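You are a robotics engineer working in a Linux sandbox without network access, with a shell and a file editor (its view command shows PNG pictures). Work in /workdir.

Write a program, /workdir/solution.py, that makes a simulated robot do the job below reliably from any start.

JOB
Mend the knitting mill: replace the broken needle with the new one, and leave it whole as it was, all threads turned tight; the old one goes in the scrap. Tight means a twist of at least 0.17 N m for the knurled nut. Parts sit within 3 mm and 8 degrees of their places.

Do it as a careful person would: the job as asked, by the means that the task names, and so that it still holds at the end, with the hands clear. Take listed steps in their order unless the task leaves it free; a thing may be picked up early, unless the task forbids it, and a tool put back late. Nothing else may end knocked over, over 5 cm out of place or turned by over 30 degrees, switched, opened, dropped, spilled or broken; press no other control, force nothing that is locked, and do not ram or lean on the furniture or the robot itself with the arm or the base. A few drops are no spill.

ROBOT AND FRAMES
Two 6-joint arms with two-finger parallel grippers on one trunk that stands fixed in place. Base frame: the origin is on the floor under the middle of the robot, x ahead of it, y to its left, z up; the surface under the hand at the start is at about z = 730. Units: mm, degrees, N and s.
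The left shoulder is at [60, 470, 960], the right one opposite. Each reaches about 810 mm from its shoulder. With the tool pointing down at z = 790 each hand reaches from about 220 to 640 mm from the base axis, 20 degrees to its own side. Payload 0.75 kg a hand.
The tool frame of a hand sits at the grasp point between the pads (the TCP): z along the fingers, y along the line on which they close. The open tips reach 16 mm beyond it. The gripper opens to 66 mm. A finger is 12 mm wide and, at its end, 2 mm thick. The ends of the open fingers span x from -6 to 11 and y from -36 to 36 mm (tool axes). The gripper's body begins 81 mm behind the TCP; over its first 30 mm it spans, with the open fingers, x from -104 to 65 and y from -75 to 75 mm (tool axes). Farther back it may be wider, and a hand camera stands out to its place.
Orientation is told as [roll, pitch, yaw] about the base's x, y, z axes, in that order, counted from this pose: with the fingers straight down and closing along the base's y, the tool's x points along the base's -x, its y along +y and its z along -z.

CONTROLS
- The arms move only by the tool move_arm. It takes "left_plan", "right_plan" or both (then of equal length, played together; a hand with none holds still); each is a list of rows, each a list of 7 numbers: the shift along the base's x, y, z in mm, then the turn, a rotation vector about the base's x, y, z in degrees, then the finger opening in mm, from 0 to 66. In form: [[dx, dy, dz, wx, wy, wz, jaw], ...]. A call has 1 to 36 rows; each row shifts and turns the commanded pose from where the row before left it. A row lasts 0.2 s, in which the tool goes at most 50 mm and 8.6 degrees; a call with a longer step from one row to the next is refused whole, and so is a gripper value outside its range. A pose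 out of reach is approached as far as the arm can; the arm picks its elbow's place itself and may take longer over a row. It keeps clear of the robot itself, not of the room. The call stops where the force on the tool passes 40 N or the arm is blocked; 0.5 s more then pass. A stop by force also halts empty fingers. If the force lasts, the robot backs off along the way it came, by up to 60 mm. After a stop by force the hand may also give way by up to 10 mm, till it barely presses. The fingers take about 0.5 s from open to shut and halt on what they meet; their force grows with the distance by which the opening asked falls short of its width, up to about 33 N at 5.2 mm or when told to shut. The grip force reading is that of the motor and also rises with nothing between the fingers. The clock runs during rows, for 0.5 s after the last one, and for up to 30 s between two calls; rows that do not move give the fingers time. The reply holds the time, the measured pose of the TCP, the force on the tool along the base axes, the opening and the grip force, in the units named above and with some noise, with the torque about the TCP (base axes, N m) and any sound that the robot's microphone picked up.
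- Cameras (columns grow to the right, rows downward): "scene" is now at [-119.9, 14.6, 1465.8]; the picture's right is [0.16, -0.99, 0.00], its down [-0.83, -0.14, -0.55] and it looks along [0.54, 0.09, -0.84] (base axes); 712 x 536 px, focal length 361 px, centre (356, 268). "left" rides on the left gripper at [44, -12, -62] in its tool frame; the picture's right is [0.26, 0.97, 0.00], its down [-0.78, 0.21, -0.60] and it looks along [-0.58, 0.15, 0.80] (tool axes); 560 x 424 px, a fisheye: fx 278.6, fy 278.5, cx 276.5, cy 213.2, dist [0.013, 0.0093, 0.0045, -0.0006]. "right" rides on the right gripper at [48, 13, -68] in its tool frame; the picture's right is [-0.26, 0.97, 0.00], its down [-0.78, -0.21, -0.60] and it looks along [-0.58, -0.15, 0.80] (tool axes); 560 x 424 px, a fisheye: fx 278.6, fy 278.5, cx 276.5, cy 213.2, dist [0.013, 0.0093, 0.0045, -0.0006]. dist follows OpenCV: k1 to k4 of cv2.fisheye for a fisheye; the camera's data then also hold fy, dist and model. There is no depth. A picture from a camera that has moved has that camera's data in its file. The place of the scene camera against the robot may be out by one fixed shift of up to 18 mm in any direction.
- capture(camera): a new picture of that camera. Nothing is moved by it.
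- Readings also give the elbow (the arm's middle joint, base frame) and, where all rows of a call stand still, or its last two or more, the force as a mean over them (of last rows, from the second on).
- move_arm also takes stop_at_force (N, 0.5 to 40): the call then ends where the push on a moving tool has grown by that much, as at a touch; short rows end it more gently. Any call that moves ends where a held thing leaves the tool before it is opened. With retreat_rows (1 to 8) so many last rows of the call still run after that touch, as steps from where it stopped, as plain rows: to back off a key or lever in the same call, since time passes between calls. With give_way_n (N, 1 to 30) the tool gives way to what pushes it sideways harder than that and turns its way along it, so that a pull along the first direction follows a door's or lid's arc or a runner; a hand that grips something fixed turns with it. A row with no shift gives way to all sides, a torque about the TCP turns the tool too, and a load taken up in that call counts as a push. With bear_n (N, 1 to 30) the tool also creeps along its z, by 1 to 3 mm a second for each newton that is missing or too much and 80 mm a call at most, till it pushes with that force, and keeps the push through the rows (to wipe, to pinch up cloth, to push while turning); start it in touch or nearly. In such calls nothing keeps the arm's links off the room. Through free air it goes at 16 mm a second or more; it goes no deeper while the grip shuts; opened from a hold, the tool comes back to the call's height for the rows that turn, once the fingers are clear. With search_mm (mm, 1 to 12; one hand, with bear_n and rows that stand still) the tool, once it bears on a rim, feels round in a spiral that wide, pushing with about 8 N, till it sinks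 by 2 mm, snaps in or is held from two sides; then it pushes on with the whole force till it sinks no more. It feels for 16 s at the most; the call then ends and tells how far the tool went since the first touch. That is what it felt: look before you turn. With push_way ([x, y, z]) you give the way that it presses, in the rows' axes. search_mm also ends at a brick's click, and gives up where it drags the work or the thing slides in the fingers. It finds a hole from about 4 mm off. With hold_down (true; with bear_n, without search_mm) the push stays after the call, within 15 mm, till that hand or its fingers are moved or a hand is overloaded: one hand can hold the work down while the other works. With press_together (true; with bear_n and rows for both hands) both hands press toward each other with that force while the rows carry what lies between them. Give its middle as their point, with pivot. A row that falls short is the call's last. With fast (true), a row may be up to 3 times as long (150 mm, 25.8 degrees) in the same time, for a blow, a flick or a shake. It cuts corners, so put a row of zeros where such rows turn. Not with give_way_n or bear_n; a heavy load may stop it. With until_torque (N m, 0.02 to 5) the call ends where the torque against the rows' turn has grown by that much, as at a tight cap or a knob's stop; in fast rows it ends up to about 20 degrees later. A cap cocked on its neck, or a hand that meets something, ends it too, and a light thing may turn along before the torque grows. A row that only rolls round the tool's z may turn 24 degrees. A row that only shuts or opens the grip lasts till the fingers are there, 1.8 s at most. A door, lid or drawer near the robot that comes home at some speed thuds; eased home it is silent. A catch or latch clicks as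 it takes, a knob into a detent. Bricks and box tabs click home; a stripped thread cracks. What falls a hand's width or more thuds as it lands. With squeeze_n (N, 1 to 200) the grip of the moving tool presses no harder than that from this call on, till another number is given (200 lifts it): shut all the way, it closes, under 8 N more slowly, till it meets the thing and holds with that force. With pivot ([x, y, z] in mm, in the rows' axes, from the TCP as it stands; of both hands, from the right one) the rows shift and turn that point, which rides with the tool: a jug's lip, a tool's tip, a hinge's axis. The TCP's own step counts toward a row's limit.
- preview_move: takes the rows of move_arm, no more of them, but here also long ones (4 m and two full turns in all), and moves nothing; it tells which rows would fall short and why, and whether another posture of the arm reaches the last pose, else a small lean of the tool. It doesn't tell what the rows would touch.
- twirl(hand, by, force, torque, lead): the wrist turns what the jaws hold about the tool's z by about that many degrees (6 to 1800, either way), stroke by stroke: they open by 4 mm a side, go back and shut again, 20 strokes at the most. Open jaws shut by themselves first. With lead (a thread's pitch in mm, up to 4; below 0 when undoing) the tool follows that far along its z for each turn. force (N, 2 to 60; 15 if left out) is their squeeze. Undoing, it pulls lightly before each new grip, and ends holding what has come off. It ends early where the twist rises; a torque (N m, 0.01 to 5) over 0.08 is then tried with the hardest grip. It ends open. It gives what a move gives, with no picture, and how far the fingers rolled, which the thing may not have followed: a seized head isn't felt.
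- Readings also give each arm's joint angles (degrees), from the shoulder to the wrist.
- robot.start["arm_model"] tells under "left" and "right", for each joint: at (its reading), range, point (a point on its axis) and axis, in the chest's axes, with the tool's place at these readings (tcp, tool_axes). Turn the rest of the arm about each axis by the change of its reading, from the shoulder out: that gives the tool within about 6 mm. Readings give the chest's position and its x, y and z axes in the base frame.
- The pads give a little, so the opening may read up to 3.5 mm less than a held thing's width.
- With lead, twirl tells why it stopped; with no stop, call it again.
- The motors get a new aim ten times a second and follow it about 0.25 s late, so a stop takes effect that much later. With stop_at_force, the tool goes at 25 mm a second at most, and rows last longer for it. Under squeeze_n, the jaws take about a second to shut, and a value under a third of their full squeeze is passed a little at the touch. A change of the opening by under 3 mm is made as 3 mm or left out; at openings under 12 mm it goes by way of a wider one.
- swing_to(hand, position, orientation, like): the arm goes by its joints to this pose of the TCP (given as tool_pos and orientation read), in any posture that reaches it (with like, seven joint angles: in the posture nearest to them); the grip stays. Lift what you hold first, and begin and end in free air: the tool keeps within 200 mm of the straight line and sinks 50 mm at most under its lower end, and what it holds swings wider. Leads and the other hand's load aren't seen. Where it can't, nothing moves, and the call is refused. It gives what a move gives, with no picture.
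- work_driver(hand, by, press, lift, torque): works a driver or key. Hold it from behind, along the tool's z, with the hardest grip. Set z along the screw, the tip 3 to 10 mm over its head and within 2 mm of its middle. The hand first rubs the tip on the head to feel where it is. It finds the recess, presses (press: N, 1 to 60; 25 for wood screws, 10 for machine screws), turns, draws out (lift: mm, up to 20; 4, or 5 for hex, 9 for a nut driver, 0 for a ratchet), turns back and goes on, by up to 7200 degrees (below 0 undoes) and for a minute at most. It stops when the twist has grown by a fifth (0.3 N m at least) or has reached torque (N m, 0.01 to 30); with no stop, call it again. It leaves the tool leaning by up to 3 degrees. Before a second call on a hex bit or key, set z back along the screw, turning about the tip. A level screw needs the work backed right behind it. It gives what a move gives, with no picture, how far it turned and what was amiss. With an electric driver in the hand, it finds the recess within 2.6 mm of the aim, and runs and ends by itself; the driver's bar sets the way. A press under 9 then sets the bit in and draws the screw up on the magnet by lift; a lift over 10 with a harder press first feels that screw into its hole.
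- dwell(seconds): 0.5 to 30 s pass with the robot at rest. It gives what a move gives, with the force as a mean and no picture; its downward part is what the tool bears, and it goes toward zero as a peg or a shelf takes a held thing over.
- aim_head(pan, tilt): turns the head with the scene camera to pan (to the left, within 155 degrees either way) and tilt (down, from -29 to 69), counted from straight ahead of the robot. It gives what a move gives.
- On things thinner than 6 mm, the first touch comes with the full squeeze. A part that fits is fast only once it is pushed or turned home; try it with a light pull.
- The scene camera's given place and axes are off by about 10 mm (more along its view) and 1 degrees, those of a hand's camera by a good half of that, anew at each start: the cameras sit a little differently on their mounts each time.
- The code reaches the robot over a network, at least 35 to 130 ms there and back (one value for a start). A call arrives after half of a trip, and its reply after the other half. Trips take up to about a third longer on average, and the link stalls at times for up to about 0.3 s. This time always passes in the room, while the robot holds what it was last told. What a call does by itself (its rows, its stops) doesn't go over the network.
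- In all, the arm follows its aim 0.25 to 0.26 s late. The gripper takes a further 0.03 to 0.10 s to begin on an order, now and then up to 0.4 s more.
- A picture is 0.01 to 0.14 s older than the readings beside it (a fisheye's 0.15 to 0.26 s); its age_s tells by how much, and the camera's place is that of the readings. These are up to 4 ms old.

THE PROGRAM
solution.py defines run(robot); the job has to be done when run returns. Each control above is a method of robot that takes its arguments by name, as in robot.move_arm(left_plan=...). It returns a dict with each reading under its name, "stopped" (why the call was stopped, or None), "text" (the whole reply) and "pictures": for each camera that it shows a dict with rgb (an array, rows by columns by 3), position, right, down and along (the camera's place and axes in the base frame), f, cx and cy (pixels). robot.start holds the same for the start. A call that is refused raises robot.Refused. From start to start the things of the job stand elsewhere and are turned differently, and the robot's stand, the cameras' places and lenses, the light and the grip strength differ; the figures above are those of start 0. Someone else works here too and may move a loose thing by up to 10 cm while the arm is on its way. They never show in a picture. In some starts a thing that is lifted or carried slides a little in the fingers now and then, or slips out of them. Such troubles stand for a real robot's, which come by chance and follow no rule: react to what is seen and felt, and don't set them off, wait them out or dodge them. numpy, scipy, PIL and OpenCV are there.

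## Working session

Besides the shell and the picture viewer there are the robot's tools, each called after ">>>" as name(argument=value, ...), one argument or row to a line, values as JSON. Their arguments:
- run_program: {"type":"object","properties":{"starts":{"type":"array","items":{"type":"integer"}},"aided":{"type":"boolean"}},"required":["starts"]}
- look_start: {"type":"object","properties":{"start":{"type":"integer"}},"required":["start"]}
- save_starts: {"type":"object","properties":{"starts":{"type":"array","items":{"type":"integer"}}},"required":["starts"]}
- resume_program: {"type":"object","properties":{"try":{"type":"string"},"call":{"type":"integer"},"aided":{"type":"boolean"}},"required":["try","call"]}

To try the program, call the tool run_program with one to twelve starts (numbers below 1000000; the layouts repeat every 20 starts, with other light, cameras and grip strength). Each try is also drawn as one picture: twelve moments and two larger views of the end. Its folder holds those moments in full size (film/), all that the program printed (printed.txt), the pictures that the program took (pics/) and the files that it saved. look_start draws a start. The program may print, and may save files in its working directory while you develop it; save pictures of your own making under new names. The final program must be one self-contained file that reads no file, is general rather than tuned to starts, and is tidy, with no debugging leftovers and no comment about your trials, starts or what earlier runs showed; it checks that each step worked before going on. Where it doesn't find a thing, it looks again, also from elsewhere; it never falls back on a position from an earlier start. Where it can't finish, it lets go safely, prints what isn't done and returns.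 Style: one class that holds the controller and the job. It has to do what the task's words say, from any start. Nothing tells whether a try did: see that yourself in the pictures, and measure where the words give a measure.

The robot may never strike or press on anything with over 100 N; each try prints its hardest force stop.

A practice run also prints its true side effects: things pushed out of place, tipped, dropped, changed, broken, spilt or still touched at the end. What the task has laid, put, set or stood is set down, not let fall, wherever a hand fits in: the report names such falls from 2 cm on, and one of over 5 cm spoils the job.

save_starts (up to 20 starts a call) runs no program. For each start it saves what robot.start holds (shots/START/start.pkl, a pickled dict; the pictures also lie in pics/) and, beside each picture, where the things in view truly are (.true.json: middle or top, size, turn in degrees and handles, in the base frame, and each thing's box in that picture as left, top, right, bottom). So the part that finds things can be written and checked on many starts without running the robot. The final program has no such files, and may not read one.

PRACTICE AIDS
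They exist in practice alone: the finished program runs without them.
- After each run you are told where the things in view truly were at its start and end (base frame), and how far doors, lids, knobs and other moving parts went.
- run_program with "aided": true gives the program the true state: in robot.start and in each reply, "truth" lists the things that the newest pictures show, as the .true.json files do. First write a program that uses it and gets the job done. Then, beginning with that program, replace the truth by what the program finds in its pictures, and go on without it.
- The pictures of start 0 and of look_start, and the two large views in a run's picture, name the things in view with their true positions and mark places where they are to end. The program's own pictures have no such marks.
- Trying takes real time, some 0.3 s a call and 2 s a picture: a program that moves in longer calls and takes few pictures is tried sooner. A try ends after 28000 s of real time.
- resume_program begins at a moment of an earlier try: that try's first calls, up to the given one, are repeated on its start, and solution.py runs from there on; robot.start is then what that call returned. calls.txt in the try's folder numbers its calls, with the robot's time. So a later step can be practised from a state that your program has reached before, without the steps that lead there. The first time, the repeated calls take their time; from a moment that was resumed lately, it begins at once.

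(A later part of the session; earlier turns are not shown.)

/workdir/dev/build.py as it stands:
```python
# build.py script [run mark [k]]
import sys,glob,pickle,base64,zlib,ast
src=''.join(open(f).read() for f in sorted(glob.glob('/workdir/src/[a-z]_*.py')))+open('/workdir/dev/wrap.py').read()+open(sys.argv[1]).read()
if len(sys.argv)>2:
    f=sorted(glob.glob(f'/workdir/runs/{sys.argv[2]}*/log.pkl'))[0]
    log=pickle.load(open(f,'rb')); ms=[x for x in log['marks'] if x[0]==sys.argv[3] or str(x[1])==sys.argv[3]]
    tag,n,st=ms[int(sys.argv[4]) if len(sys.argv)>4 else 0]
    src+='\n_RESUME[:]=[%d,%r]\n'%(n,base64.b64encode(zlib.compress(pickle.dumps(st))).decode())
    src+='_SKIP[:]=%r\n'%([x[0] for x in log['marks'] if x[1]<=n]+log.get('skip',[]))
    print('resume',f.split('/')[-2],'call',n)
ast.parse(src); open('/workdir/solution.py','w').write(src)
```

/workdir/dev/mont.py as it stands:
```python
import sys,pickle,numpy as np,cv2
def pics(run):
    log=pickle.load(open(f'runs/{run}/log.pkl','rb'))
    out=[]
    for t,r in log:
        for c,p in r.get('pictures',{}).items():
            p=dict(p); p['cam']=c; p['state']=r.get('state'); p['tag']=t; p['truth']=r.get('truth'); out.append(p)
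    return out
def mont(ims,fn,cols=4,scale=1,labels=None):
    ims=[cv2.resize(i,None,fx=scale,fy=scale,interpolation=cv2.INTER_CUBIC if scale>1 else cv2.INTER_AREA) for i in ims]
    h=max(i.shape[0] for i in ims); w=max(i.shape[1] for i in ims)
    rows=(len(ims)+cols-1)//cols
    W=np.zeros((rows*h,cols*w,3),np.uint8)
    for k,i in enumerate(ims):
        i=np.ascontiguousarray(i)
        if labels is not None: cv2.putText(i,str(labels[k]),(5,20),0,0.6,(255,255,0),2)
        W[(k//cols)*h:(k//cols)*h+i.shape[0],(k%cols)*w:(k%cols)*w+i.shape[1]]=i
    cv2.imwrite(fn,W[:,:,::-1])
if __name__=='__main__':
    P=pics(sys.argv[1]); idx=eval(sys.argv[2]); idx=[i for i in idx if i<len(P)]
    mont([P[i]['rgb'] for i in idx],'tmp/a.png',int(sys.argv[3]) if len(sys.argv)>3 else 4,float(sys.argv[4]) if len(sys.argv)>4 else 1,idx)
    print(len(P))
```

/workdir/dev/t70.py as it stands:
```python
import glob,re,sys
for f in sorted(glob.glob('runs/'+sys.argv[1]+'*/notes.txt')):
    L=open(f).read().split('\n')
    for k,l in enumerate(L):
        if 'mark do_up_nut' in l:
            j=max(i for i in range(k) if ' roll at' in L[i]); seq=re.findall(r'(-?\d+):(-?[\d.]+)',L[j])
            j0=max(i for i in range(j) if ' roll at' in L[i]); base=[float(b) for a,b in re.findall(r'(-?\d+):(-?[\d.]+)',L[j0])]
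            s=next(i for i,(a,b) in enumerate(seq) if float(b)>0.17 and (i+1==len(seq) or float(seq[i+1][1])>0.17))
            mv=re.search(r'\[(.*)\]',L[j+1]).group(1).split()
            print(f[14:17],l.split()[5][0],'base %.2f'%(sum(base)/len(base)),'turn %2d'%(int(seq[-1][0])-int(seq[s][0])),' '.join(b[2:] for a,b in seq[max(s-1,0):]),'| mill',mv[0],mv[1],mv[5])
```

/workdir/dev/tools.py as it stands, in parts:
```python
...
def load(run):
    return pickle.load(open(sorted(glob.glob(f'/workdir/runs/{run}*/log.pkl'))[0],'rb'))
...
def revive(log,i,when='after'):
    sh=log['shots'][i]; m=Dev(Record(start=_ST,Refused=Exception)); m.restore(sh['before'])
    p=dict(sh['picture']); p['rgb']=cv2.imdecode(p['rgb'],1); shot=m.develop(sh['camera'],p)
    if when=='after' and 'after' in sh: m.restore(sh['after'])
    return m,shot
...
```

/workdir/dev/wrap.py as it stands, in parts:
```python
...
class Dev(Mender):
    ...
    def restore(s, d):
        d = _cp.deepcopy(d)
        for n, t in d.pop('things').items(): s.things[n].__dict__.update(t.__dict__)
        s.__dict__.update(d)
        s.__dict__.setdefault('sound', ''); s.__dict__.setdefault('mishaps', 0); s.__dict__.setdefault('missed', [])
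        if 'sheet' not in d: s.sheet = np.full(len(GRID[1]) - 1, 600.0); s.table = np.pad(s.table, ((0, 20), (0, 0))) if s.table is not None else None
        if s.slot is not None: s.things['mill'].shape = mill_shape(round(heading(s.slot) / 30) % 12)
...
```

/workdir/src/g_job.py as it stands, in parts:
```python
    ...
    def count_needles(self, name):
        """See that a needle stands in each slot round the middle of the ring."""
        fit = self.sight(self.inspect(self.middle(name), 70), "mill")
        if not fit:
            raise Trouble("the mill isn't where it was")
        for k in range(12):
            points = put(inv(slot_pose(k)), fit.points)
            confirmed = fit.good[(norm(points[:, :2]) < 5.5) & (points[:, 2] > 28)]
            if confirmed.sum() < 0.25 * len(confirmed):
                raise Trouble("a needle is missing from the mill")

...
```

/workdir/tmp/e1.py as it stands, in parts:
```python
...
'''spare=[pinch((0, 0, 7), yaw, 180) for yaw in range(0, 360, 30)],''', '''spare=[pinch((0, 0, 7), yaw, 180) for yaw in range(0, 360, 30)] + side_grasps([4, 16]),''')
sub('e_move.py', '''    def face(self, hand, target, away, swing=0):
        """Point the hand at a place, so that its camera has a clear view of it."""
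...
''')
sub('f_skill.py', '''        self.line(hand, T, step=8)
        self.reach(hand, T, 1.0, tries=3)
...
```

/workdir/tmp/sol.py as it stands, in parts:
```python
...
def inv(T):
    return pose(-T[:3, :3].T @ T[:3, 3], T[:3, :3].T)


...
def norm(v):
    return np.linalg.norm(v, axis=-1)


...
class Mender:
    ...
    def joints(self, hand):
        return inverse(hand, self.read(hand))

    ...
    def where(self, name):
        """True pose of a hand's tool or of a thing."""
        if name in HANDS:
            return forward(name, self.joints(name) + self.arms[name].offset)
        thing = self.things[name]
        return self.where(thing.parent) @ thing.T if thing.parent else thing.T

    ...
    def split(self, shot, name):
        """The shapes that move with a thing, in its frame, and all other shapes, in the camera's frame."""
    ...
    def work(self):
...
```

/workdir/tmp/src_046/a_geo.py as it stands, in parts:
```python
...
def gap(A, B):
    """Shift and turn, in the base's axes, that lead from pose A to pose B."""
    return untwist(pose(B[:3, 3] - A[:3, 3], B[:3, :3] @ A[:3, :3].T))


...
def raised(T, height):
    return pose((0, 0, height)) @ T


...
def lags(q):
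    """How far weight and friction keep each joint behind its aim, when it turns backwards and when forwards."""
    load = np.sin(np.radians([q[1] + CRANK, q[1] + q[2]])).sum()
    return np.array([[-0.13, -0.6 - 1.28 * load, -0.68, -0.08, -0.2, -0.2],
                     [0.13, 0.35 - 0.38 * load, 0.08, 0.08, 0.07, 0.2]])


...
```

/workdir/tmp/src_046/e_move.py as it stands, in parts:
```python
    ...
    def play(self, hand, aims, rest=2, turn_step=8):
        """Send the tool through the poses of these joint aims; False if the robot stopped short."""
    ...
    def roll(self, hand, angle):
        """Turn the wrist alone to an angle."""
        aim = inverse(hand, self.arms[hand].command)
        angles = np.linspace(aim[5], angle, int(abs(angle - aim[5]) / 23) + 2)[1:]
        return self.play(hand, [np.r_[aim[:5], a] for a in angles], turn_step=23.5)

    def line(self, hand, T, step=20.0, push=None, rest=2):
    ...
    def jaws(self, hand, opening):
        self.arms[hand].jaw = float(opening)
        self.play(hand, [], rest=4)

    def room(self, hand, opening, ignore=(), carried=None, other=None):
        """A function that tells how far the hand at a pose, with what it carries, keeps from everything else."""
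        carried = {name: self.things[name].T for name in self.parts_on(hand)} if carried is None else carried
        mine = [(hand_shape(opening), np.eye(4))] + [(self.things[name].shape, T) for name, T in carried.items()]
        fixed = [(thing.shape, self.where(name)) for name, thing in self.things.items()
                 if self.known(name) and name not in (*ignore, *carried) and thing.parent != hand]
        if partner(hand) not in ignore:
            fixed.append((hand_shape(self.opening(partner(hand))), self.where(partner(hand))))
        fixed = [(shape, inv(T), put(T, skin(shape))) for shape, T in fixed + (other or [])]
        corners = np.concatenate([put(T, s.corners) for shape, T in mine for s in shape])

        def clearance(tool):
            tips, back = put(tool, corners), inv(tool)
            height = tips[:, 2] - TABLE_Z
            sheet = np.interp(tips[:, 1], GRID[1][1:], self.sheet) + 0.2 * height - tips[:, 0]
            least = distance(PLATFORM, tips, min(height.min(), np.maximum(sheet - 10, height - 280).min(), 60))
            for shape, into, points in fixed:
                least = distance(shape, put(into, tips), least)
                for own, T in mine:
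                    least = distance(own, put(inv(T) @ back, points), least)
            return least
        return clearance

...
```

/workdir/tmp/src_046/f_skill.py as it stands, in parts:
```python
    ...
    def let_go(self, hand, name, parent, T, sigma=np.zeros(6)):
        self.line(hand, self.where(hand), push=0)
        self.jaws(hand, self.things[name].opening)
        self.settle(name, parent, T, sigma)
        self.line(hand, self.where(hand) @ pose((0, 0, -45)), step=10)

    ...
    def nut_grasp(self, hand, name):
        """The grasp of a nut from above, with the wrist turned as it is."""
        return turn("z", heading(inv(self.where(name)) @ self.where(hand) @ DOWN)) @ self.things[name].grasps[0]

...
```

View /workdir/tmp/a.png

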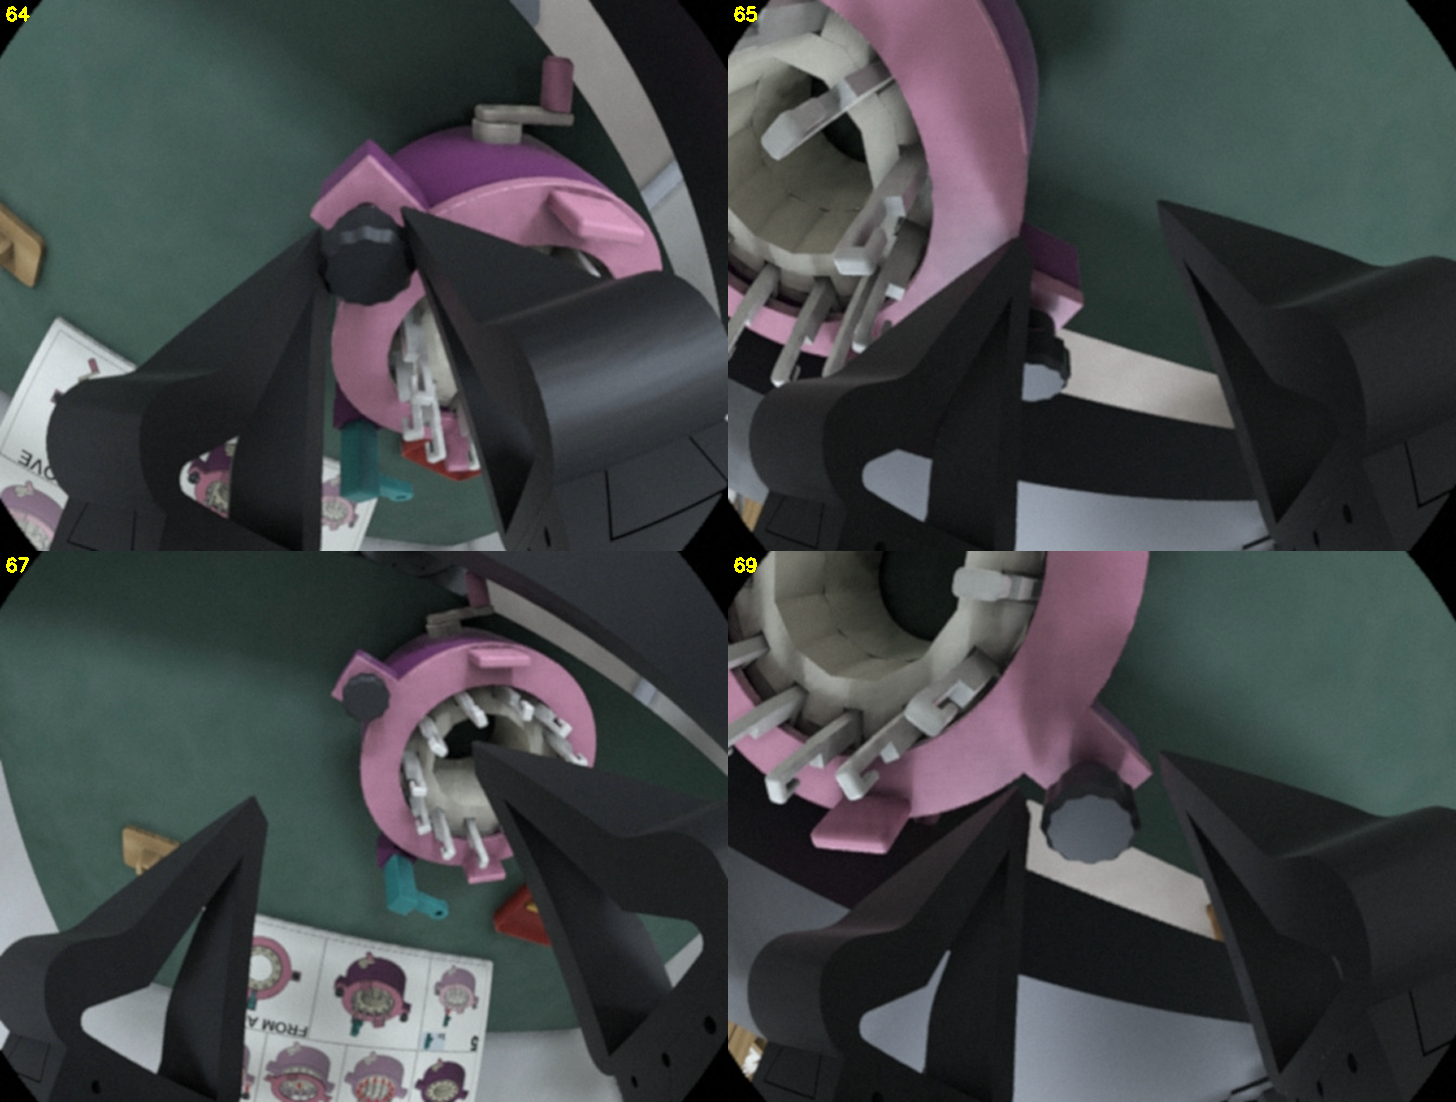

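```bash
cd /workdir && cat > dev/t74.py <<'E'
from tools import *
import glob
rows=[]
for run in sys.argv[1:]:
  for d in sorted(glob.glob(f'/workdir/runs/{run}*')):
    log=load(d.split('/')[-1]); calls={c[0]:c for c in log['calls']}; out=[]
    m=None
    for i,s in enumerate(log['shots']):
        h=s['camera']; c=calls.get(s['n']-1)
        if h=='scene' or not c or h+'_plan' not in c[2]: continue
        plan=np.array(c[2][h+'_plan'])
        if plan[0,6]!=38 or np.abs(plan[:,:3]).sum()>3: continue
        if m is None: m,_=revive(log,i,'before')
        m.restore(s['before']); P=[]
        for k in (3,2,1):
            m.reply=calls[s['n']-k][3]
            if 'left_tool_pos' not in m.reply: P.append(np.zeros(3)); continue
            p=(inv(m.where('mill'))@m.where(h))[:3,3]; P.append(p-[0,94*np.sign(p[1]),114])
        rows.append((d[-3:],s['n'],np.array(P)))
z=np.array([r[2][2,2] for r in rows]); xy=np.array([norm(r[2][2,:2]) for r in rows])
print(len(rows),np.percentile(z,[0,1,5,25,50,95]),np.percentile(xy,[50,90,99,100]))
for k in np.argsort(z)[:10]: print(rows[k][0],rows[k][1],*rows[k][2].round(1))
print()
for k in np.argsort(-xy)[:8]: print(rows[k][0],rows[k][1],*rows[k][2].round(1))
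d=np.array([r[2][2]-r[2][1] for r in rows]); print(np.percentile(d[:,2],[0,1,5,50,95,100]),np.percentile(norm(d[:,:2]),[50,90,99,100]))
E
cd dev; python t74.py 046 040 037
```

```text
1058 [-7.06 -3.45 -2.09  1.11  2.89  8.7 ] [ 1.21  2.52  4.17 12.8 ]
413 406 [-0.3 -1.1  3.9] [-1.8 -2.1 -2.9] [ 9.1 -9.  -7.1]
407 64 [ 1.7 -0.8 -0.2] [ 1.7 -0.8 -0.2] [ 0.6  1.  -5.1]
410 83 [-0.3  0.6 -1.6] [-0.3  0.7 -1.7] [-1.   1.4 -4.7]
425 74 [ 0.3  0.3 -1.1] [-0.5  0.2 -3. ] [-0.9  1.1 -4.6]
415 82 [ 0.3 -1.2 -1.6] [ 0.3 -1.2 -1.6] [-0.6 -0.1 -4.5]
313 111 [-0.7 -0.6 -1.7] [-0.8 -0.8 -2.1] [-1.  -1.2 -4.4]
413 111 [-0.2  1.  -0.1] [-0.2  1.  -0.1] [-0.8  0.  -4.1]
327 136 [-4.2 -6.5 -1.7] [-4.2 -5.2 -3.1] [-2.7 -3.2 -3.9]
318 92 [-0.1 -0.4 -0.1] [-0.1 -0.4 -0.1] [ 8.7 -0.9 -3.7]
318 126 [ 1.2 -0.5 -0.1] [ 1.2 -0.4 -0.1] [-1.7 -0.5 -3.6]

413 406 [-0.3 -1.1  3.9] [-1.8 -2.1 -2.9] [ 9.1 -9.  -7.1]
318 92 [-0.1 -0.4 -0.1] [-0.1 -0.4 -0.1] [ 8.7 -0.9 -3.7]
406 478 [-5.1  1.4  0.5] [-5.7  2.5 45. ] [-5.3  2.9 47.3]
415 405 [4.9 0.1 4.2] [ 4.9 -0.6  5.7] [ 5.4 -1.2  7.2]
317 69 [1.2 0.7 1.7] [0.8 2.2 2. ] [2.1 4.  3.3]
314 428 [-0.2  0.3  3.9] [-0.  -0.3  3.9] [-2.2 -3.9  1.7]
318 68 [-0.6  0.   1.1] [-0.6  0.   1.1] [ 4.5  0.2 -3.4]
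401 151 [-0.6 -3.5  1.1] [-1.  -3.3 -0.5] [-0.3 -4.4 -1.5]
[-5.74 -3.87 -2.44 -0.01  1.79  4.11] [ 0.85  1.74  3.19 12.95]
```

```bash
cd /workdir && grep -n "def lags" -A16 src/a_geo.py; python - <<'E'
import sys; sys.path.insert(0,'dev'); from ed import *
sub('e_move.py','''    def room(self, hand,''','''    def slacken(self, hand, opening):
        """Open the fingers and set the aims midway between the joints' lags, so that the hand stays where it is."""
        arm, q = self.arms[hand], self.joints(hand)
        arm.jaw = float(opening)
        self.play(hand, [q + (lags(q) + arm.lags).mean(0)], rest=4)

    def room(self, hand,''')
sub('f_skill.py','''        self.jaws(hand, self.things[name].opening)
        self.roll(hand, wrist)
''','''        self.slacken(hand, self.things[name].opening)
        sunk = gap(self.where(hand), self.where(name) @ self.nut_grasp(hand, name))[2]
        if sunk > 2:
            self.line(hand, raised(self.where(hand), sunk + 1))
        self.roll(hand, wrist)
''')
E
cat > dev/s_nuts.py <<'E'
def script(m): m.work()
E
python dev/build.py dev/full.py 046_start413 'do_up_nut left nut'
```

```text
128:def lags(q):
129-    """How far weight and friction keep each joint behind its aim, when it turns backwards and when forwards."""
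130-    load = np.sin(np.radians([q[1] + CRANK, q[1] + q[2]])).sum()
131-    return np.array([[-0.13, -0.6 - 1.28 * load, -0.68, -0.08, -0.2, -0.2],
132-                     [0.13, 0.35 - 0.38 * load, 0.08, 0.08, 0.07, 0.2]])
133-
134-
135-def leeway(q):
136-    """Degrees to the nearest joint limit."""
137-    return min((q - JOINT_LOW).min(), (JOINT_HIGH - q).min())
138-
139-
140-def arch(start, end, lift, fineness=1):
141-    """Joint angles on a smooth way, in the middle of which the shoulder is raised by the lift."""
142-    count = int(max(np.abs(end - start) / [3.5, 3.5, 5, 6, 6, 6]) + lift / 3) + 2
143-    s = np.linspace(0, 1, fineness * count + 1)[:, None]
144-    return start + (end - start) * (s - np.sin(2 * np.pi * s) / 8) - lift * np.sin(np.pi * s) * np.eye(6)[1]
resume 046_start413 call 378
```

>>> resume_program(
  try="046_start413",
  call=378,
)

```text
start 413: the program ran to its end; ended at 922 s after 142 calls; force stops 0; side effects: none; picture: runs/047_start413/film.png
truly, at the start (base frame, mm): knitting mill middle [312.0, 84.0, 779.0], turned -93.0 degrees; needle middle [306.0, 30.0, 816.0], turned -93.0 degrees; needle middle [334.0, 36.0, 816.0], turned -63.0 degrees; needle middle [354.0, 55.0, 816.0], turned -33.0 degrees; needle middle [363.0, 82.0, 816.0], turned -3.0 degrees; needle middle [357.0, 109.0, 816.0], turned 27.0 degrees; needle middle [338.0, 130.0, 816.0], turned 57.0 degrees; needle middle [312.0, 138.0, 816.0], turned 87.0 degrees; needle middle [285.0, 132.0, 816.0], turned 117.0 degrees; needle middle [525.0, -206.0, 774.0], turned -95.0 degrees; needle middle [255.0, 87.0, 816.0], turned 177.0 degrees; needle middle [261.0, 60.0, 816.0], turned -153.0 degrees; needle middle [280.0, 39.0,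 816.0], turned -123.0 degrees; needle ring middle [309.0, 84.0, 828.0], turned -93.0 degrees; yarn guide middle [391.0, 80.0, 825.0], turned -93.0 degrees; knurled nut middle [314.0, 178.0, 830.0], turned -93.0 degrees
truly, at the end (base frame, mm): knitting mill middle [305.0, 80.0, 779.0], turned -97.0 degrees; needle middle [296.0, 26.0, 816.0], turned -97.0 degrees; needle middle [324.0, 31.0, 816.0], turned -67.0 degrees; needle middle [345.0, 48.0, 816.0], turned -37.0 degrees; needle middle [355.0, 74.0, 816.0], turned -7.0 degrees; needle middle [351.0, 102.0, 816.0], turned 23.0 degrees; needle middle [334.0, 123.0, 816.0], turned 53.0 degrees; needle middle [308.0, 133.0, 816.0], turned 83.0 degrees; needle middle [281.0, 129.0, 816.0], turned 113.0 degrees; needle middle [259.0, 112.0, 816.0], turned 143.0 degrees; needle middle [248.0, 86.0, 816.0], turned 173.0 degrees; needle middle [253.0, 59.0, 816.0], turned -157.0 degrees; needle middle [270.0, 37.0, 816.0], turned -127.0 degrees; needle ring middle [303.0, 79.0, 828.0], turned -97.0 degrees; yarn guide middle [383.0, 71.0, 825.0], turned -97.0 degrees; knurled nut middle [313.0, 173.0, 830.0], turned -68.0 degrees
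The mill is mended.
```

```bash
cd /workdir && rm -rf runs/047_*/pics; sed -i 's/fit = self.sight(self.inspect(self.middle(name), 70), "mill")/fit = self.sight(self.inspect(self.middle(name), 70, 24), "mill")/' src/g_job.py; cd dev; python t74.py 047 | head -9; python t70.py 047
```

```text
8 [ 0.56  0.56  0.57  1.13  3.13 32.74] [2.03 3.36 5.15 5.35]
413 430 [-2.3 -0.1  0.6] [-1.9 -0.2  0.6] [-2.1 -0.1  0.6]
413 424 [-1.9 -0.3  0.5] [-1.7 -0.5  0.5] [-1.7 -0.8  0.6]
413 419 [-0.4 -2.3  1.8] [ 0.4 -1.4  1.6] [-0.4 -2.5  1.3]
413 462 [-0.7  1.3 -0. ] [-0.4  1.1  0. ] [-1.4  1.9  1.4]
413 400 [-0.5 -0.9  4.7] [0.2 0.  4.6] [-0.7 -0.7  4.9]
413 405 [-1.1 -0.4  4.6] [-0.5  0.5  4.6] [-1.9 -0.1  5. ]
413 412 [-0.9 -1.6  1.1] [-1.6 -0.8  5. ] [-0.3  0.5  8.1]
413 482 [-4.7 -2.7 -2.1] [-4.8 -2.8 43.2] [-4.5 -2.9 46. ]
```

```bash
cd /workdir && awk 'length>120' src/*.py; timeout 500 python dev/mock.py 7; python dev/build.py dev/full.py
```

```text
ring goal 0 57
The mill is mended.
layout 7 calls 376 cpu 11
```

>>> run_program(
  starts=[420,421,422,423,424,426,427,429,430,431,433,438],
)

```text
start 420: the program ran to its end; ended at 818 s after 448 calls; force stops 0; side effects: mill nut1 is still touched; picture: runs/048_start420/film.png
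truly, at the start (base frame, mm): knitting mill middle [319.0, 18.0, 779.0], turned -95.0 degrees; needle middle [311.0, -35.0, 816.0], turned -95.0 degrees; needle middle [339.0, -30.0, 816.0], turned -65.0 degrees; needle middle [360.0, -12.0, 816.0], turned -35.0 degrees; needle middle [369.0, 14.0, 816.0], turned -5.0 degrees; needle middle [364.0, 42.0, 816.0], turned 25.0 degrees; needle middle [346.0, 63.0, 816.0], turned 55.0 degrees; needle middle [320.0, 72.0, 816.0], turned 85.0 degrees; needle middle [292.0, 67.0, 816.0], turned 115.0 degrees; needle middle [473.0, -269.0, 774.0], turned -82.0 degrees; needle middle [262.0, 23.0, 816.0], turned 175.0 degrees; needle middle [267.0, -5.0, 816.0], turned -155.0 degrees; needle middle [285.0, -26.0, 816.0], turned -125.0 degrees; needle ring middle [315.0, 19.0, 828.0], turned -95.0 degrees; yarn guide middle [397.0, 12.0, 825.0], turned -95.0 degrees; knurled nut middle [323.0, 112.0, 830.0], turned -95.0 degrees
truly, at the end (base frame, mm): knitting mill middle [317.0, 23.0, 779.0], turned -95.0 degrees; needle middle [309.0, -30.0, 816.0], turned -95.0 degrees; needle middle [337.0, -26.0, 816.0], turned -65.0 degrees; needle middle [358.0, -8.0, 816.0], turned -35.0 degrees; needle middle [368.0, 18.0, 816.0], turned -5.0 degrees; needle middle [363.0, 46.0, 816.0], turned 25.0 degrees; needle middle [345.0, 67.0, 816.0], turned 55.0 degrees; needle middle [319.0, 77.0, 816.0], turned 85.0 degrees; needle middle [292.0, 72.0, 816.0], turned 115.0 degrees; needle middle [270.0, 54.0, 816.0], turned 145.0 degrees; needle middle [261.0, 28.0, 816.0], turned 175.0 degrees; needle middle [265.0, 1.0, 816.0], turned -155.0 degrees; needle middle [283.0, -20.0, 816.0], turned -125.0 degrees; needle ring middle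 [315.0, 22.0, 828.0], turned -95.0 degrees; yarn guide middle [413.0, 31.0, 826.0], turned 175.0 degrees; knurled nut middle [323.0, 117.0, 830.0], turned 118.0 degrees
do_up_nut: the right nut isn't where it was
do_up_nut: the right nut isn't where it was
do_up_nut: the right nut isn't where it was
do_up_nut: the right nut isn't where it was
do_up_nut: the right nut isn't where it was
do_up_nut: the right nut isn't where it was
do_up_nut: the right nut isn't where it was
do_up_nut: the right nut isn't where it was
leave: the right nut isn't where it was
Not done: do up nut (right nut)
Not done: fit guide (guide)
Not done: count needles (ring)

start 421: the program ran to its end; ended at 929 s after 526 calls; force stops 0; side effects: none; picture: runs/048_start421/film.png
truly, at the start (base frame, mm): knitting mill middle [342.0, 52.0, 779.0], turned -108.0 degrees; needle middle [323.0, 1.0, 816.0], turned -108.0 degrees; needle middle [351.0, 0.0, 816.0], turned -78.0 degrees; needle middle [375.0, 13.0, 816.0], turned -48.0 degrees; needle middle [390.0, 36.0, 816.0], turned -18.0 degrees; needle middle [392.0, 64.0, 816.0], turned 12.0 degrees; needle middle [379.0, 89.0, 816.0], turned 42.0 degrees; needle middle [355.0, 104.0, 816.0], turned 72.0 degrees; needle middle [327.0, 106.0, 816.0], turned 102.0 degrees; needle middle [475.0, -201.0, 774.0], turned -118.0 degrees; needle middle [287.0, 69.0, 816.0], turned 162.0 degrees; needle middle [286.0, 41.0, 816.0], turned -168.0 degrees; needle middle [299.0, 16.0, 816.0], turned -138.0 degrees; needle ring middle [339.0, 53.0, 828.0], turned -108.0 degrees; yarn guide middle [417.0, 28.0, 825.0], turned -108.0 degrees; knurled nut middle [367.0, 142.0, 830.0], turned -108.0 degrees
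truly, at the end (base frame, mm): knitting mill middle [342.0, 51.0, 779.0], turned -108.0 degrees; needle middle [322.0, 1.0, 816.0], turned -108.0 degrees; needle middle [350.0, -1.0, 816.0], turned -78.0 degrees; needle middle [375.0, 12.0, 816.0], turned -49.0 degrees; needle middle [390.0, 35.0, 816.0], turned -18.0 degrees; needle middle [392.0, 63.0, 816.0], turned 12.0 degrees; needle middle [379.0, 88.0, 816.0], turned 42.0 degrees; needle middle [356.0, 103.0, 816.0], turned 72.0 degrees; needle middle [328.0, 105.0, 816.0], turned 102.0 degrees; needle middle [303.0, 92.0, 816.0], turned 132.0 degrees; needle middle [288.0, 69.0, 816.0], turned 162.0 degrees; needle middle [286.0, 41.0, 816.0], turned -168.0 degrees; needle middle [299.0, 16.0, 816.0], turned -138.0 degrees; needle ring middle [339.0, 52.0, 828.0], turned -108.0 degrees; yarn guide middle [416.0, 27.0, 825.0], turned -108.0 degrees; knurled nut middle [369.0, 141.0, 830.0], turned -4.0 degrees
The mill is mended.

start 422: the program ran to its end; ended at 999 s after 559 calls; force stops 0; side effects: none; picture: runs/048_start422/film.png
truly, at the start (base frame, mm): knitting mill middle [287.0, -87.0, 779.0], turned -39.0 degrees; needle middle [327.0, -124.0, 816.0], turned -39.0 degrees; needle middle [338.0, -98.0, 816.0], turned -9.0 degrees; needle middle [336.0, -70.0, 816.0], turned 21.0 degrees; needle middle [320.0, -48.0, 816.0], turned 51.0 degrees; needle middle [294.0, -36.0, 816.0], turned 81.0 degrees; needle middle [266.0, -39.0, 816.0], turned 111.0 degrees; needle middle [244.0, -55.0, 816.0], turned 141.0 degrees; needle middle [232.0, -80.0, 816.0], turned 171.0 degrees; needle middle [507.0, -274.0, 774.0], turned -101.0 degrees; needle middle [251.0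, -131.0, 816.0], turned -129.0 degrees; needle middle [276.0, -143.0, 816.0], turned -99.0 degrees; needle middle [304.0, -140.0, 816.0], turned -69.0 degrees; needle ring middle [285.0, -89.0, 828.0], turned -39.0 degrees; yarn guide middle [337.0, -26.0, 825.0], turned -39.0 degrees; knurled nut middle [213.0, -30.0, 830.0], turned -39.0 degrees
truly, at the end (base frame, mm): knitting mill middle [294.0, -79.0, 779.0], turned -44.0 degrees; needle middle [330.0, -119.0, 816.0], turned -44.0 degrees; needle middle [344.0, -95.0, 816.0], turned -14.0 degrees; needle middle [343.0, -67.0, 816.0], turned 16.0 degrees; needle middle [329.0, -43.0, 816.0], turned 46.0 degrees; needle middle [304.0, -29.0, 816.0], turned 76.0 degrees; needle middle [277.0, -30.0, 816.0], turned 106.0 degrees; needle middle [253.0, -44.0, 816.0], turned 136.0 degrees; needle middle [239.0, -68.0, 816.0], turned 166.0 degrees; needle middle [239.0, -96.0, 816.0], turned -164.0 degrees; needle middle [254.0, -120.0, 816.0], turned -134.0 degrees; needle middle [278.0, -134.0, 816.0], turned -104.0 degrees; needle middle [306.0, -134.0, 816.0], turned -74.0 degrees; needle ring middle [291.0, -82.0, 828.0], turned -44.0 degrees; yarn guide middle [348.0, -23.0, 825.0], turned -44.0 degrees; knurled nut middle [224.0, -16.0, 830.0], turned 50.0 degrees
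do_up_nut: the left nut isn't where it was
The mill is mended.

start 423: the program ran to its end; ended at 920 s after 496 calls; force stops 0; side effects: none; picture: runs/048_start423/film.png
truly, at the start (base frame, mm): knitting mill middle [299.0, -39.0, 779.0], turned -52.0 degrees; needle middle [329.0, -84.0, 816.0], turned -52.0 degrees; needle middle [346.0, -61.0, 816.0], turned -22.0 degrees; needle middle [350.0, -34.0, 816.0], turned 8.0 degrees; needle middle [339.0, -8.0, 816.0], turned 38.0 degrees; needle middle [317.0, 9.0, 816.0], turned 68.0 degrees; needle middle [289.0, 13.0, 816.0], turned 98.0 degrees; needle middle [263.0, 2.0, 816.0], turned 128.0 degrees; needle middle [246.0, -20.0, 816.0], turned 158.0 degrees; needle middle [516.0, -87.0, 774.0], turned -77.0 degrees; needle middle [253.0, -74.0, 816.0], turned -142.0 degrees; needle middle [275.0, -91.0, 816.0], turned -112.0 degrees; needle middle [303.0, -94.0, 816.0], turned -82.0 degrees; needle ring middle [296.0, -41.0, 828.0], turned -52.0 degrees; yarn guide middle [361.0, 9.0, 825.0], turned -52.0 degrees; knurled nut middle [239.0, 34.0, 830.0], turned -52.0 degrees
truly, at the end (base frame, mm): knitting mill middle [299.0, -37.0, 779.0], turned -57.0 degrees; needle middle [325.0, -84.0, 816.0], turned -57.0 degrees; needle middle [344.0, -63.0, 816.0], turned -27.0 degrees; needle middle [350.0, -36.0, 816.0], turned 3.0 degrees; needle middle [341.0, -10.0, 816.0], turned 33.0 degrees; needle middle [321.0, 9.0, 816.0], turned 63.0 degrees; needle middle [293.0, 15.0, 816.0], turned 93.0 degrees; needle middle [267.0, 6.0, 816.0], turned 123.0 degrees; needle middle [248.0, -15.0, 816.0], turned 153.0 degrees; needle middle [242.0, -42.0, 816.0], turned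 -177.0 degrees; needle middle [251.0, -68.0, 816.0], turned -147.0 degrees; needle middle [272.0, -87.0, 816.0], turned -117.0 degrees; needle middle [299.0, -93.0, 816.0], turned -87.0 degrees; needle ring middle [296.0, -39.0, 828.0], turned -57.0 degrees; yarn guide middle [364.0, 5.0, 825.0], turned -57.0 degrees; knurled nut middle [245.0, 40.0, 830.0], turned 64.0 degrees
The mill is mended.

start 424: the program ran to its end; ended at 895 s after 498 calls; force stops 1, the hardest at 44 N; side effects: none; picture: runs/048_start424/film.png
truly, at the start (base frame, mm): knitting mill middle [323.0, -154.0, 779.0], turned -68.0 degrees; needle middle [340.0, -205.0, 816.0], turned -68.0 degrees; needle middle [363.0, -188.0, 816.0], turned -38.0 degrees; needle middle [374.0, -162.0, 816.0], turned -8.0 degrees; needle middle [370.0, -135.0, 816.0], turned 22.0 degrees; needle middle [353.0, -112.0, 816.0], turned 52.0 degrees; needle middle [328.0, -101.0, 816.0], turned 82.0 degrees; needle middle [300.0, -105.0, 816.0], turned 112.0 degrees; needle middle [278.0, -122.0, 816.0], turned 142.0 degrees; needle middle [513.0, -205.0, 774.0], turned -101.0 degrees; needle middle [270.0, -175.0, 816.0], turned -158.0 degrees; needle middle [287.0, -198.0, 816.0], turned -128.0 degrees; needle middle [313.0, -208.0, 816.0], turned -98.0 degrees; needle ring middle [320.0, -155.0, 828.0], turned -68.0 degrees; yarn guide middle [396.0, -124.0, 825.0], turned -68.0 degrees; knurled nut middle [285.0, -68.0, 830.0], turned -68.0 degrees
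truly, at the end (base frame, mm): knitting mill middle [320.0, -155.0, 779.0], turned -68.0 degrees; needle middle [337.0, -206.0, 816.0], turned -68.0 degrees; needle middle [367.0, -136.0, 816.0], turned 22.0 degrees; needle middle [325.0, -103.0, 816.0], turned 82.0 degrees; needle middle [297.0, -106.0, 816.0], turned 112.0 degrees; needle middle [275.0, -123.0, 816.0], turned 142.0 degrees; needle middle [264.0, -149.0, 816.0], turned 172.0 degrees; needle middle [267.0, -176.0, 816.0], turned -158.0 degrees; needle middle [284.0, -198.0, 816.0], turned -128.0 degrees; needle middle [310.0, -209.0, 816.0], turned -98.0 degrees; needle ring middle [317.0, -157.0, 828.0], turned -68.0 degrees; yarn guide middle [393.0, -125.0, 825.0], turned -68.0 degrees; knurled nut middle [282.0, -69.0, 830.0], turned 51.0 degrees; knurled nut middle [353.0, -243.0, 830.0], turned 70.0 degrees; broken needle middle [502.0, 314.0, 736.0], turned -21.0 degrees; mill scrap top [499.0, 317.0, 734.0], turned -112.0 degrees
The mill is mended.

start 426: the program ran to its end; ended at 946 s after 538 calls; force stops 0; side effects: none; picture: runs/048_start426/film.png
truly, at the start (base frame, mm): knitting mill middle [380.0, -39.0, 779.0], turned -81.0 degrees; needle middle [385.0, -93.0, 816.0], turned -81.0 degrees; needle middle [410.0, -81.0, 816.0], turned -51.0 degrees; needle middle [427.0, -59.0, 816.0], turned -21.0 degrees; needle middle [430.0, -31.0, 816.0], turned 9.0 degrees; needle middle [419.0, -5.0, 816.0], turned 39.0 degrees; needle middle [396.0, 11.0, 816.0], turned 69.0 degrees; needle middle [368.0, 14.0, 816.0], turned 99.0 degrees; needle middle [343.0, 3.0, 816.0], turned 129.0 degrees; needle middle [520.0, -250.0, 774.0], turned -87.0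 degrees; needle middle [323.0, -47.0, 816.0], turned -171.0 degrees; needle middle [334.0, -73.0, 816.0], turned -141.0 degrees; needle middle [357.0, -90.0, 816.0], turned -111.0 degrees; needle ring middle [377.0, -39.0, 828.0], turned -81.0 degrees; yarn guide middle [457.0, -27.0, 825.0], turned -81.0 degrees; knurled nut middle [362.0, 54.0, 830.0], turned -81.0 degrees
truly, at the end (base frame, mm): knitting mill middle [377.0, -41.0, 779.0], turned -83.0 degrees; needle middle [380.0, -94.0, 816.0], turned -84.0 degrees; needle middle [406.0, -85.0, 816.0], turned -54.0 degrees; needle middle [423.0, -63.0, 816.0], turned -23.0 degrees; needle middle [428.0, -35.0, 816.0], turned 7.0 degrees; needle middle [418.0, -9.0, 816.0], turned 36.0 degrees; needle middle [395.0, 8.0, 816.0], turned 67.0 degrees; needle middle [368.0, 13.0, 816.0], turned 97.0 degrees; needle middle [342.0, 2.0, 816.0], turned 127.0 degrees; needle middle [325.0, -20.0, 816.0], turned 157.0 degrees; needle middle [321.0, -47.0, 816.0], turned -173.0 degrees; needle middle [331.0, -73.0, 816.0], turned -143.0 degrees; needle middle [353.0, -90.0, 816.0], turned -113.0 degrees; needle ring middle [375.0, -42.0, 828.0], turned -83.0 degrees; yarn guide middle [455.0, -32.0, 825.0], turned -83.0 degrees; knurled nut middle [364.0, 52.0, 830.0], turned 18.0 degrees
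The mill is mended.

start 427: the program ran to its end; ended at 904 s after 479 calls; force stops 0; side effects: none; picture: runs/048_start427/film.png
truly, at the start (base frame, mm): knitting mill middle [372.0, -77.0, 779.0], turned -85.0 degrees; needle middle [373.0, -132.0, 816.0], turned -85.0 degrees; needle middle [399.0, -122.0, 816.0], turned -55.0 degrees; needle middle [417.0, -100.0, 816.0], turned -25.0 degrees; needle middle [422.0, -73.0, 816.0], turned 5.0 degrees; needle middle [413.0, -47.0, 816.0], turned 35.0 degrees; needle middle [391.0, -29.0, 816.0], turned 65.0 degrees; needle middle [364.0, -24.0, 816.0], turned 95.0 degrees; needle middle [337.0, -34.0, 816.0], turned 125.0 degrees; needle middle [478.0, -307.0, 774.0], turned -95.0 degrees; needle middle [315.0, -82.0, 816.0], turned -175.0 degrees; needle middle [324.0, -109.0, 816.0], turned -145.0 degrees; needle middle [346.0, -127.0, 816.0], turned -115.0 degrees; needle ring middle [368.0, -78.0, 828.0], turned -85.0 degrees; yarn guide middle [450.0, -71.0, 825.0], turned -85.0 degrees; knurled nut middle [360.0, 16.0, 830.0], turned -85.0 degrees
truly, at the end (base frame, mm): knitting mill middle [367.0, -72.0, 779.0], turned -85.0 degrees; needle middle [369.0, -126.0, 816.0], turned -85.0 degrees; needle middle [395.0, -117.0, 816.0], turned -55.0 degrees; needle middle [413.0, -96.0, 816.0], turned -25.0 degrees; needle middle [418.0, -68.0, 816.0], turned 5.0 degrees; needle middle [409.0, -42.0, 816.0], turned 35.0 degrees; needle middle [387.0, -24.0, 816.0], turned 65.0 degrees; needle middle [360.0, -19.0, 816.0], turned 95.0 degrees; needle middle [334.0, -28.0, 816.0], turned 125.0 degrees; needle middle [316.0, -49.0, 816.0], turned 155.0 degrees; needle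 middle [311.0, -77.0, 816.0], turned -175.0 degrees; needle middle [320.0, -103.0, 816.0], turned -145.0 degrees; needle middle [341.0, -121.0, 816.0], turned -115.0 degrees; needle ring middle [365.0, -71.0, 828.0], turned -85.0 degrees; yarn guide middle [445.0, -66.0, 825.0], turned -85.0 degrees; knurled nut middle [357.0, 21.0, 830.0], turned -18.0 degrees
The mill is mended.

start 429: the program ran to its end; ended at 982 s after 580 calls; force stops 0; side effects: none; picture: runs/048_start429/film.png
truly, at the start (base frame, mm): knitting mill middle [390.0, -6.0, 779.0], turned -75.0 degrees; needle middle [401.0, -59.0, 816.0], turned -75.0 degrees; needle middle [425.0, -45.0, 816.0], turned -45.0 degrees; needle middle [439.0, -21.0, 816.0], turned -15.0 degrees; needle middle [439.0, 7.0, 816.0], turned 15.0 degrees; needle middle [425.0, 31.0, 816.0], turned 45.0 degrees; needle middle [401.0, 45.0, 816.0], turned 75.0 degrees; needle middle [373.0, 45.0, 816.0], turned 105.0 degrees; needle middle [349.0, 31.0, 816.0], turned 135.0 degrees; needle middle [477.0, -222.0, 774.0], turned -79.0 degrees; needle middle [335.0, -21.0, 816.0], turned -165.0 degrees; needle middle [348.0, -45.0, 816.0], turned -135.0 degrees; needle middle [373.0, -59.0, 816.0], turned -105.0 degrees; needle ring middle [387.0, -7.0, 828.0], turned -75.0 degrees; yarn guide middle [466.0, 14.0, 825.0], turned -75.0 degrees; knurled nut middle [363.0, 84.0, 830.0], turned -75.0 degrees
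truly, at the end (base frame, mm): knitting mill middle [387.0, -6.0, 779.0], turned -77.0 degrees; needle middle [396.0, -60.0, 816.0], turned -77.0 degrees; needle middle [421.0, -46.0, 816.0], turned -47.0 degrees; needle middle [435.0, -22.0, 816.0], turned -17.0 degrees; needle middle [436.0, 6.0, 816.0], turned 13.0 degrees; needle middle [423.0, 30.0, 816.0], turned 43.0 degrees; needle middle [399.0, 45.0, 816.0], turned 73.0 degrees; needle middle [371.0, 46.0, 816.0], turned 103.0 degrees; needle middle [347.0, 32.0, 816.0], turned 133.0 degrees; needle middle [332.0, 9.0, 816.0], turned 163.0 degrees; needle middle [331.0, -19.0, 816.0], turned -167.0 degrees; needle middle [344.0, -44.0, 816.0], turned -137.0 degrees; needle middle [368.0, -58.0, 816.0], turned -107.0 degrees; needle ring middle [383.0, -8.0, 828.0], turned -77.0 degrees; yarn guide middle [463.0, 12.0, 825.0], turned -76.0 degrees; knurled nut middle [362.0, 85.0, 830.0], turned 17.0 degrees
do_up_nut: the right nut isn't where it was
The mill is mended.

start 430: the program ran to its end; ended at 909 s after 504 calls; force stops 0; side effects: none; picture: runs/048_start430/film.png
truly, at the start (base frame, mm): knitting mill middle [390.0, 7.0, 779.0], turned -100.0 degrees; needle middle [378.0, -46.0, 816.0], turned -100.0 degrees; needle middle [406.0, -43.0, 816.0], turned -70.0 degrees; needle middle [428.0, -27.0, 816.0], turned -40.0 degrees; needle middle [440.0, -2.0, 816.0], turned -10.0 degrees; needle middle [438.0, 26.0, 816.0], turned 20.0 degrees; needle middle [422.0, 49.0, 816.0], turned 50.0 degrees; needle middle [396.0, 61.0, 816.0], turned 80.0 degrees; needle middle [368.0, 58.0, 816.0], turned 110.0 degrees; needle middle [524.0, -211.0, 774.0], turned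 -85.0 degrees; needle middle [334.0, 16.0, 816.0], turned 170.0 degrees; needle middle [336.0, -11.0, 816.0], turned -160.0 degrees; needle middle [352.0, -34.0, 816.0], turned -130.0 degrees; needle ring middle [387.0, 7.0, 828.0], turned -100.0 degrees; yarn guide middle [467.0, -7.0, 825.0], turned -100.0 degrees; knurled nut middle [403.0, 100.0, 830.0], turned -100.0 degrees
truly, at the end (base frame, mm): knitting mill middle [386.0, 5.0, 779.0], turned -100.0 degrees; needle middle [374.0, -47.0, 816.0], turned -100.0 degrees; needle middle [402.0, -45.0, 816.0], turned -70.0 degrees; needle middle [424.0, -29.0, 816.0], turned -40.0 degrees; needle middle [436.0, -4.0, 816.0], turned -10.0 degrees; needle middle [433.0, 25.0, 816.0], turned 20.0 degrees; needle middle [418.0, 47.0, 816.0], turned 50.0 degrees; needle middle [392.0, 59.0, 816.0], turned 80.0 degrees; needle middle [364.0, 56.0, 816.0], turned 110.0 degrees; needle middle [342.0, 40.0, 816.0], turned 140.0 degrees; needle middle [330.0, 15.0, 816.0], turned 170.0 degrees; needle middle [333.0, -13.0, 816.0], turned -160.0 degrees; needle middle [348.0, -35.0, 816.0], turned -130.0 degrees; needle ring middle [383.0, 6.0, 828.0], turned -100.0 degrees; yarn guide middle [463.0, -8.0, 825.0], turned -100.0 degrees; knurled nut middle [399.0, 99.0, 830.0], turned -6.0 degrees
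The mill is mended.

start 431: the program ran to its end; ended at 954 s after 516 calls; force stops 0; side effects: none; picture: runs/048_start431/film.png
truly, at the start (base frame, mm): knitting mill middle [303.0, -30.0, 779.0], turned -67.0 degrees; needle middle [321.0, -81.0, 816.0], turned -67.0 degrees; needle middle [343.0, -64.0, 816.0], turned -37.0 degrees; needle middle [353.0, -38.0, 816.0], turned -7.0 degrees; needle middle [349.0, -10.0, 816.0], turned 23.0 degrees; needle middle [332.0, 11.0, 816.0], turned 53.0 degrees; needle middle [306.0, 22.0, 816.0], turned 83.0 degrees; needle middle [279.0, 18.0, 816.0], turned 113.0 degrees; needle middle [257.0, 1.0, 816.0], turned 143.0 degrees; needle middle [488.0, -229.0, 774.0], turned -91.0 degrees; needle middle [250.0, -53.0, 816.0], turned -157.0 degrees; needle middle [267.0, -75.0, 816.0], turned -127.0 degrees; needle middle [293.0, -85.0, 816.0], turned -97.0 degrees; needle ring middle [300.0, -32.0, 828.0], turned -67.0 degrees; yarn guide middle [375.0, 0.0, 825.0], turned -67.0 degrees; knurled nut middle [263.0, 55.0, 830.0], turned -67.0 degrees
truly, at the end (base frame, mm): knitting mill middle [302.0, -32.0, 779.0], turned -71.0 degrees; needle middle [316.0, -84.0, 816.0], turned -71.0 degrees; needle middle [339.0, -69.0, 816.0], turned -41.0 degrees; needle middle [352.0, -44.0, 816.0], turned -12.0 degrees; needle middle [350.0, -16.0, 816.0], turned 18.0 degrees; needle middle [335.0, 7.0, 816.0], turned 49.0 degrees; needle middle [309.0, 20.0, 816.0], turned 79.0 degrees; needle middle [282.0, 18.0, 816.0], turned 106.0 degrees; needle middle [259.0, 2.0, 816.0], turned 139.0 degrees; needle middle [246.0, -22.0, 816.0], turned 169.0 degrees; needle middle [248.0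, -51.0, 816.0], turned -160.0 degrees; needle middle [264.0, -74.0, 816.0], turned -131.0 degrees; needle middle [288.0, -86.0, 816.0], turned -101.0 degrees; needle ring middle [299.0, -34.0, 828.0], turned -71.0 degrees; yarn guide middle [376.0, -7.0, 825.0], turned -71.0 degrees; knurled nut middle [269.0, 56.0, 830.0], turned 43.0 degrees
The mill is mended.

start 433: the program ran to its end; ended at 950 s after 509 calls; force stops 0; side effects: none; picture: runs/048_start433/film.png
truly, at the start (base frame, mm): knitting mill middle [312.0, 84.0, 779.0], turned -93.0 degrees; needle middle [306.0, 30.0, 816.0], turned -93.0 degrees; needle middle [334.0, 36.0, 816.0], turned -63.0 degrees; needle middle [354.0, 55.0, 816.0], turned -33.0 degrees; needle middle [363.0, 82.0, 816.0], turned -3.0 degrees; needle middle [357.0, 109.0, 816.0], turned 27.0 degrees; needle middle [338.0, 130.0, 816.0], turned 57.0 degrees; needle middle [312.0, 138.0, 816.0], turned 87.0 degrees; needle middle [285.0, 132.0, 816.0], turned 117.0 degrees; needle middle [525.0, -206.0, 774.0], turned -95.0 degrees; needle middle [255.0, 87.0, 816.0], turned 177.0 degrees; needle middle [261.0, 60.0, 816.0], turned -153.0 degrees; needle middle [280.0, 39.0, 816.0], turned -123.0 degrees; needle ring middle [309.0, 84.0, 828.0], turned -93.0 degrees; yarn guide middle [391.0, 80.0, 825.0], turned -93.0 degrees; knurled nut middle [314.0, 178.0, 830.0], turned -93.0 degrees
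truly, at the end (base frame, mm): knitting mill middle [309.0, 83.0, 779.0], turned -93.0 degrees; needle middle [304.0, 30.0, 816.0], turned -93.0 degrees; needle middle [331.0, 36.0, 816.0], turned -63.0 degrees; needle middle [351.0, 54.0, 816.0], turned -33.0 degrees; needle middle [360.0, 81.0, 816.0], turned -3.0 degrees; needle middle [354.0, 108.0, 816.0], turned 27.0 degrees; needle middle [335.0, 129.0, 816.0], turned 57.0 degrees; needle middle [309.0, 137.0, 816.0], turned 87.0 degrees; needle middle [281.0, 131.0, 816.0], turned 117.0 degrees; needle middle [261.0, 112.0, 816.0], turned 147.0 degrees; needle middle [252.0, 86.0, 816.0], turned 177.0 degrees; needle middle [258.0, 59.0, 816.0], turned -153.0 degrees; needle middle [277.0, 38.0, 816.0], turned -123.0 degrees; needle ring middle [307.0, 83.0, 828.0], turned -93.0 degrees; yarn guide middle [388.0, 79.0, 825.0], turned -93.0 degrees; knurled nut middle [311.0, 177.0, 830.0], turned -44.0 degrees
The mill is mended.

start 438: the program ran to its end; ended at 950 s after 533 calls; force stops 0; side effects: none; picture: runs/048_start438/film.png
truly, at the start (base frame, mm): knitting mill middle [293.0, -32.0, 779.0], turned -53.0 degrees; needle middle [323.0, -77.0, 816.0], turned -53.0 degrees; needle middle [340.0, -55.0, 816.0], turned -23.0 degrees; needle middle [344.0, -27.0, 816.0], turned 7.0 degrees; needle middle [333.0, -1.0, 816.0], turned 37.0 degrees; needle middle [311.0, 16.0, 816.0], turned 67.0 degrees; needle middle [283.0, 20.0, 816.0], turned 97.0 degrees; needle middle [258.0, 9.0, 816.0], turned 127.0 degrees; needle middle [240.0, -13.0, 816.0], turned 157.0 degrees; needle middle [532.0, -215.0, 774.0], turned -79.0 degrees; needle middle [247.0, -67.0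, 816.0], turned -143.0 degrees; needle middle [269.0, -84.0, 816.0], turned -113.0 degrees; needle middle [297.0, -87.0, 816.0], turned -83.0 degrees; needle ring middle [290.0, -34.0, 828.0], turned -53.0 degrees; yarn guide middle [355.0, 15.0, 825.0], turned -53.0 degrees; knurled nut middle [233.0, 41.0, 830.0], turned -53.0 degrees
truly, at the end (base frame, mm): knitting mill middle [291.0, -31.0, 779.0], turned -56.0 degrees; needle middle [318.0, -77.0, 816.0], turned -56.0 degrees; needle middle [337.0, -56.0, 816.0], turned -26.0 degrees; needle middle [342.0, -29.0, 816.0], turned 4.0 degrees; needle middle [333.0, -3.0, 816.0], turned 34.0 degrees; needle middle [312.0, 16.0, 816.0], turned 64.0 degrees; needle middle [285.0, 21.0, 816.0], turned 94.0 degrees; needle middle [259.0, 12.0, 816.0], turned 124.0 degrees; needle middle [240.0, -9.0, 816.0], turned 154.0 degrees; needle middle [235.0, -36.0, 816.0], turned -176.0 degrees; needle middle [244.0, -62.0, 816.0], turned -146.0 degrees; needle middle [265.0, -81.0, 816.0], turned -116.0 degrees; needle middle [292.0, -86.0, 816.0], turned -86.0 degrees; needle ring middle [289.0, -32.0, 828.0], turned -56.0 degrees; yarn guide middle [356.0, 13.0, 825.0], turned -56.0 degrees; knurled nut middle [236.0, 46.0, 830.0], turned 50.0 degrees
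The mill is mended.
```

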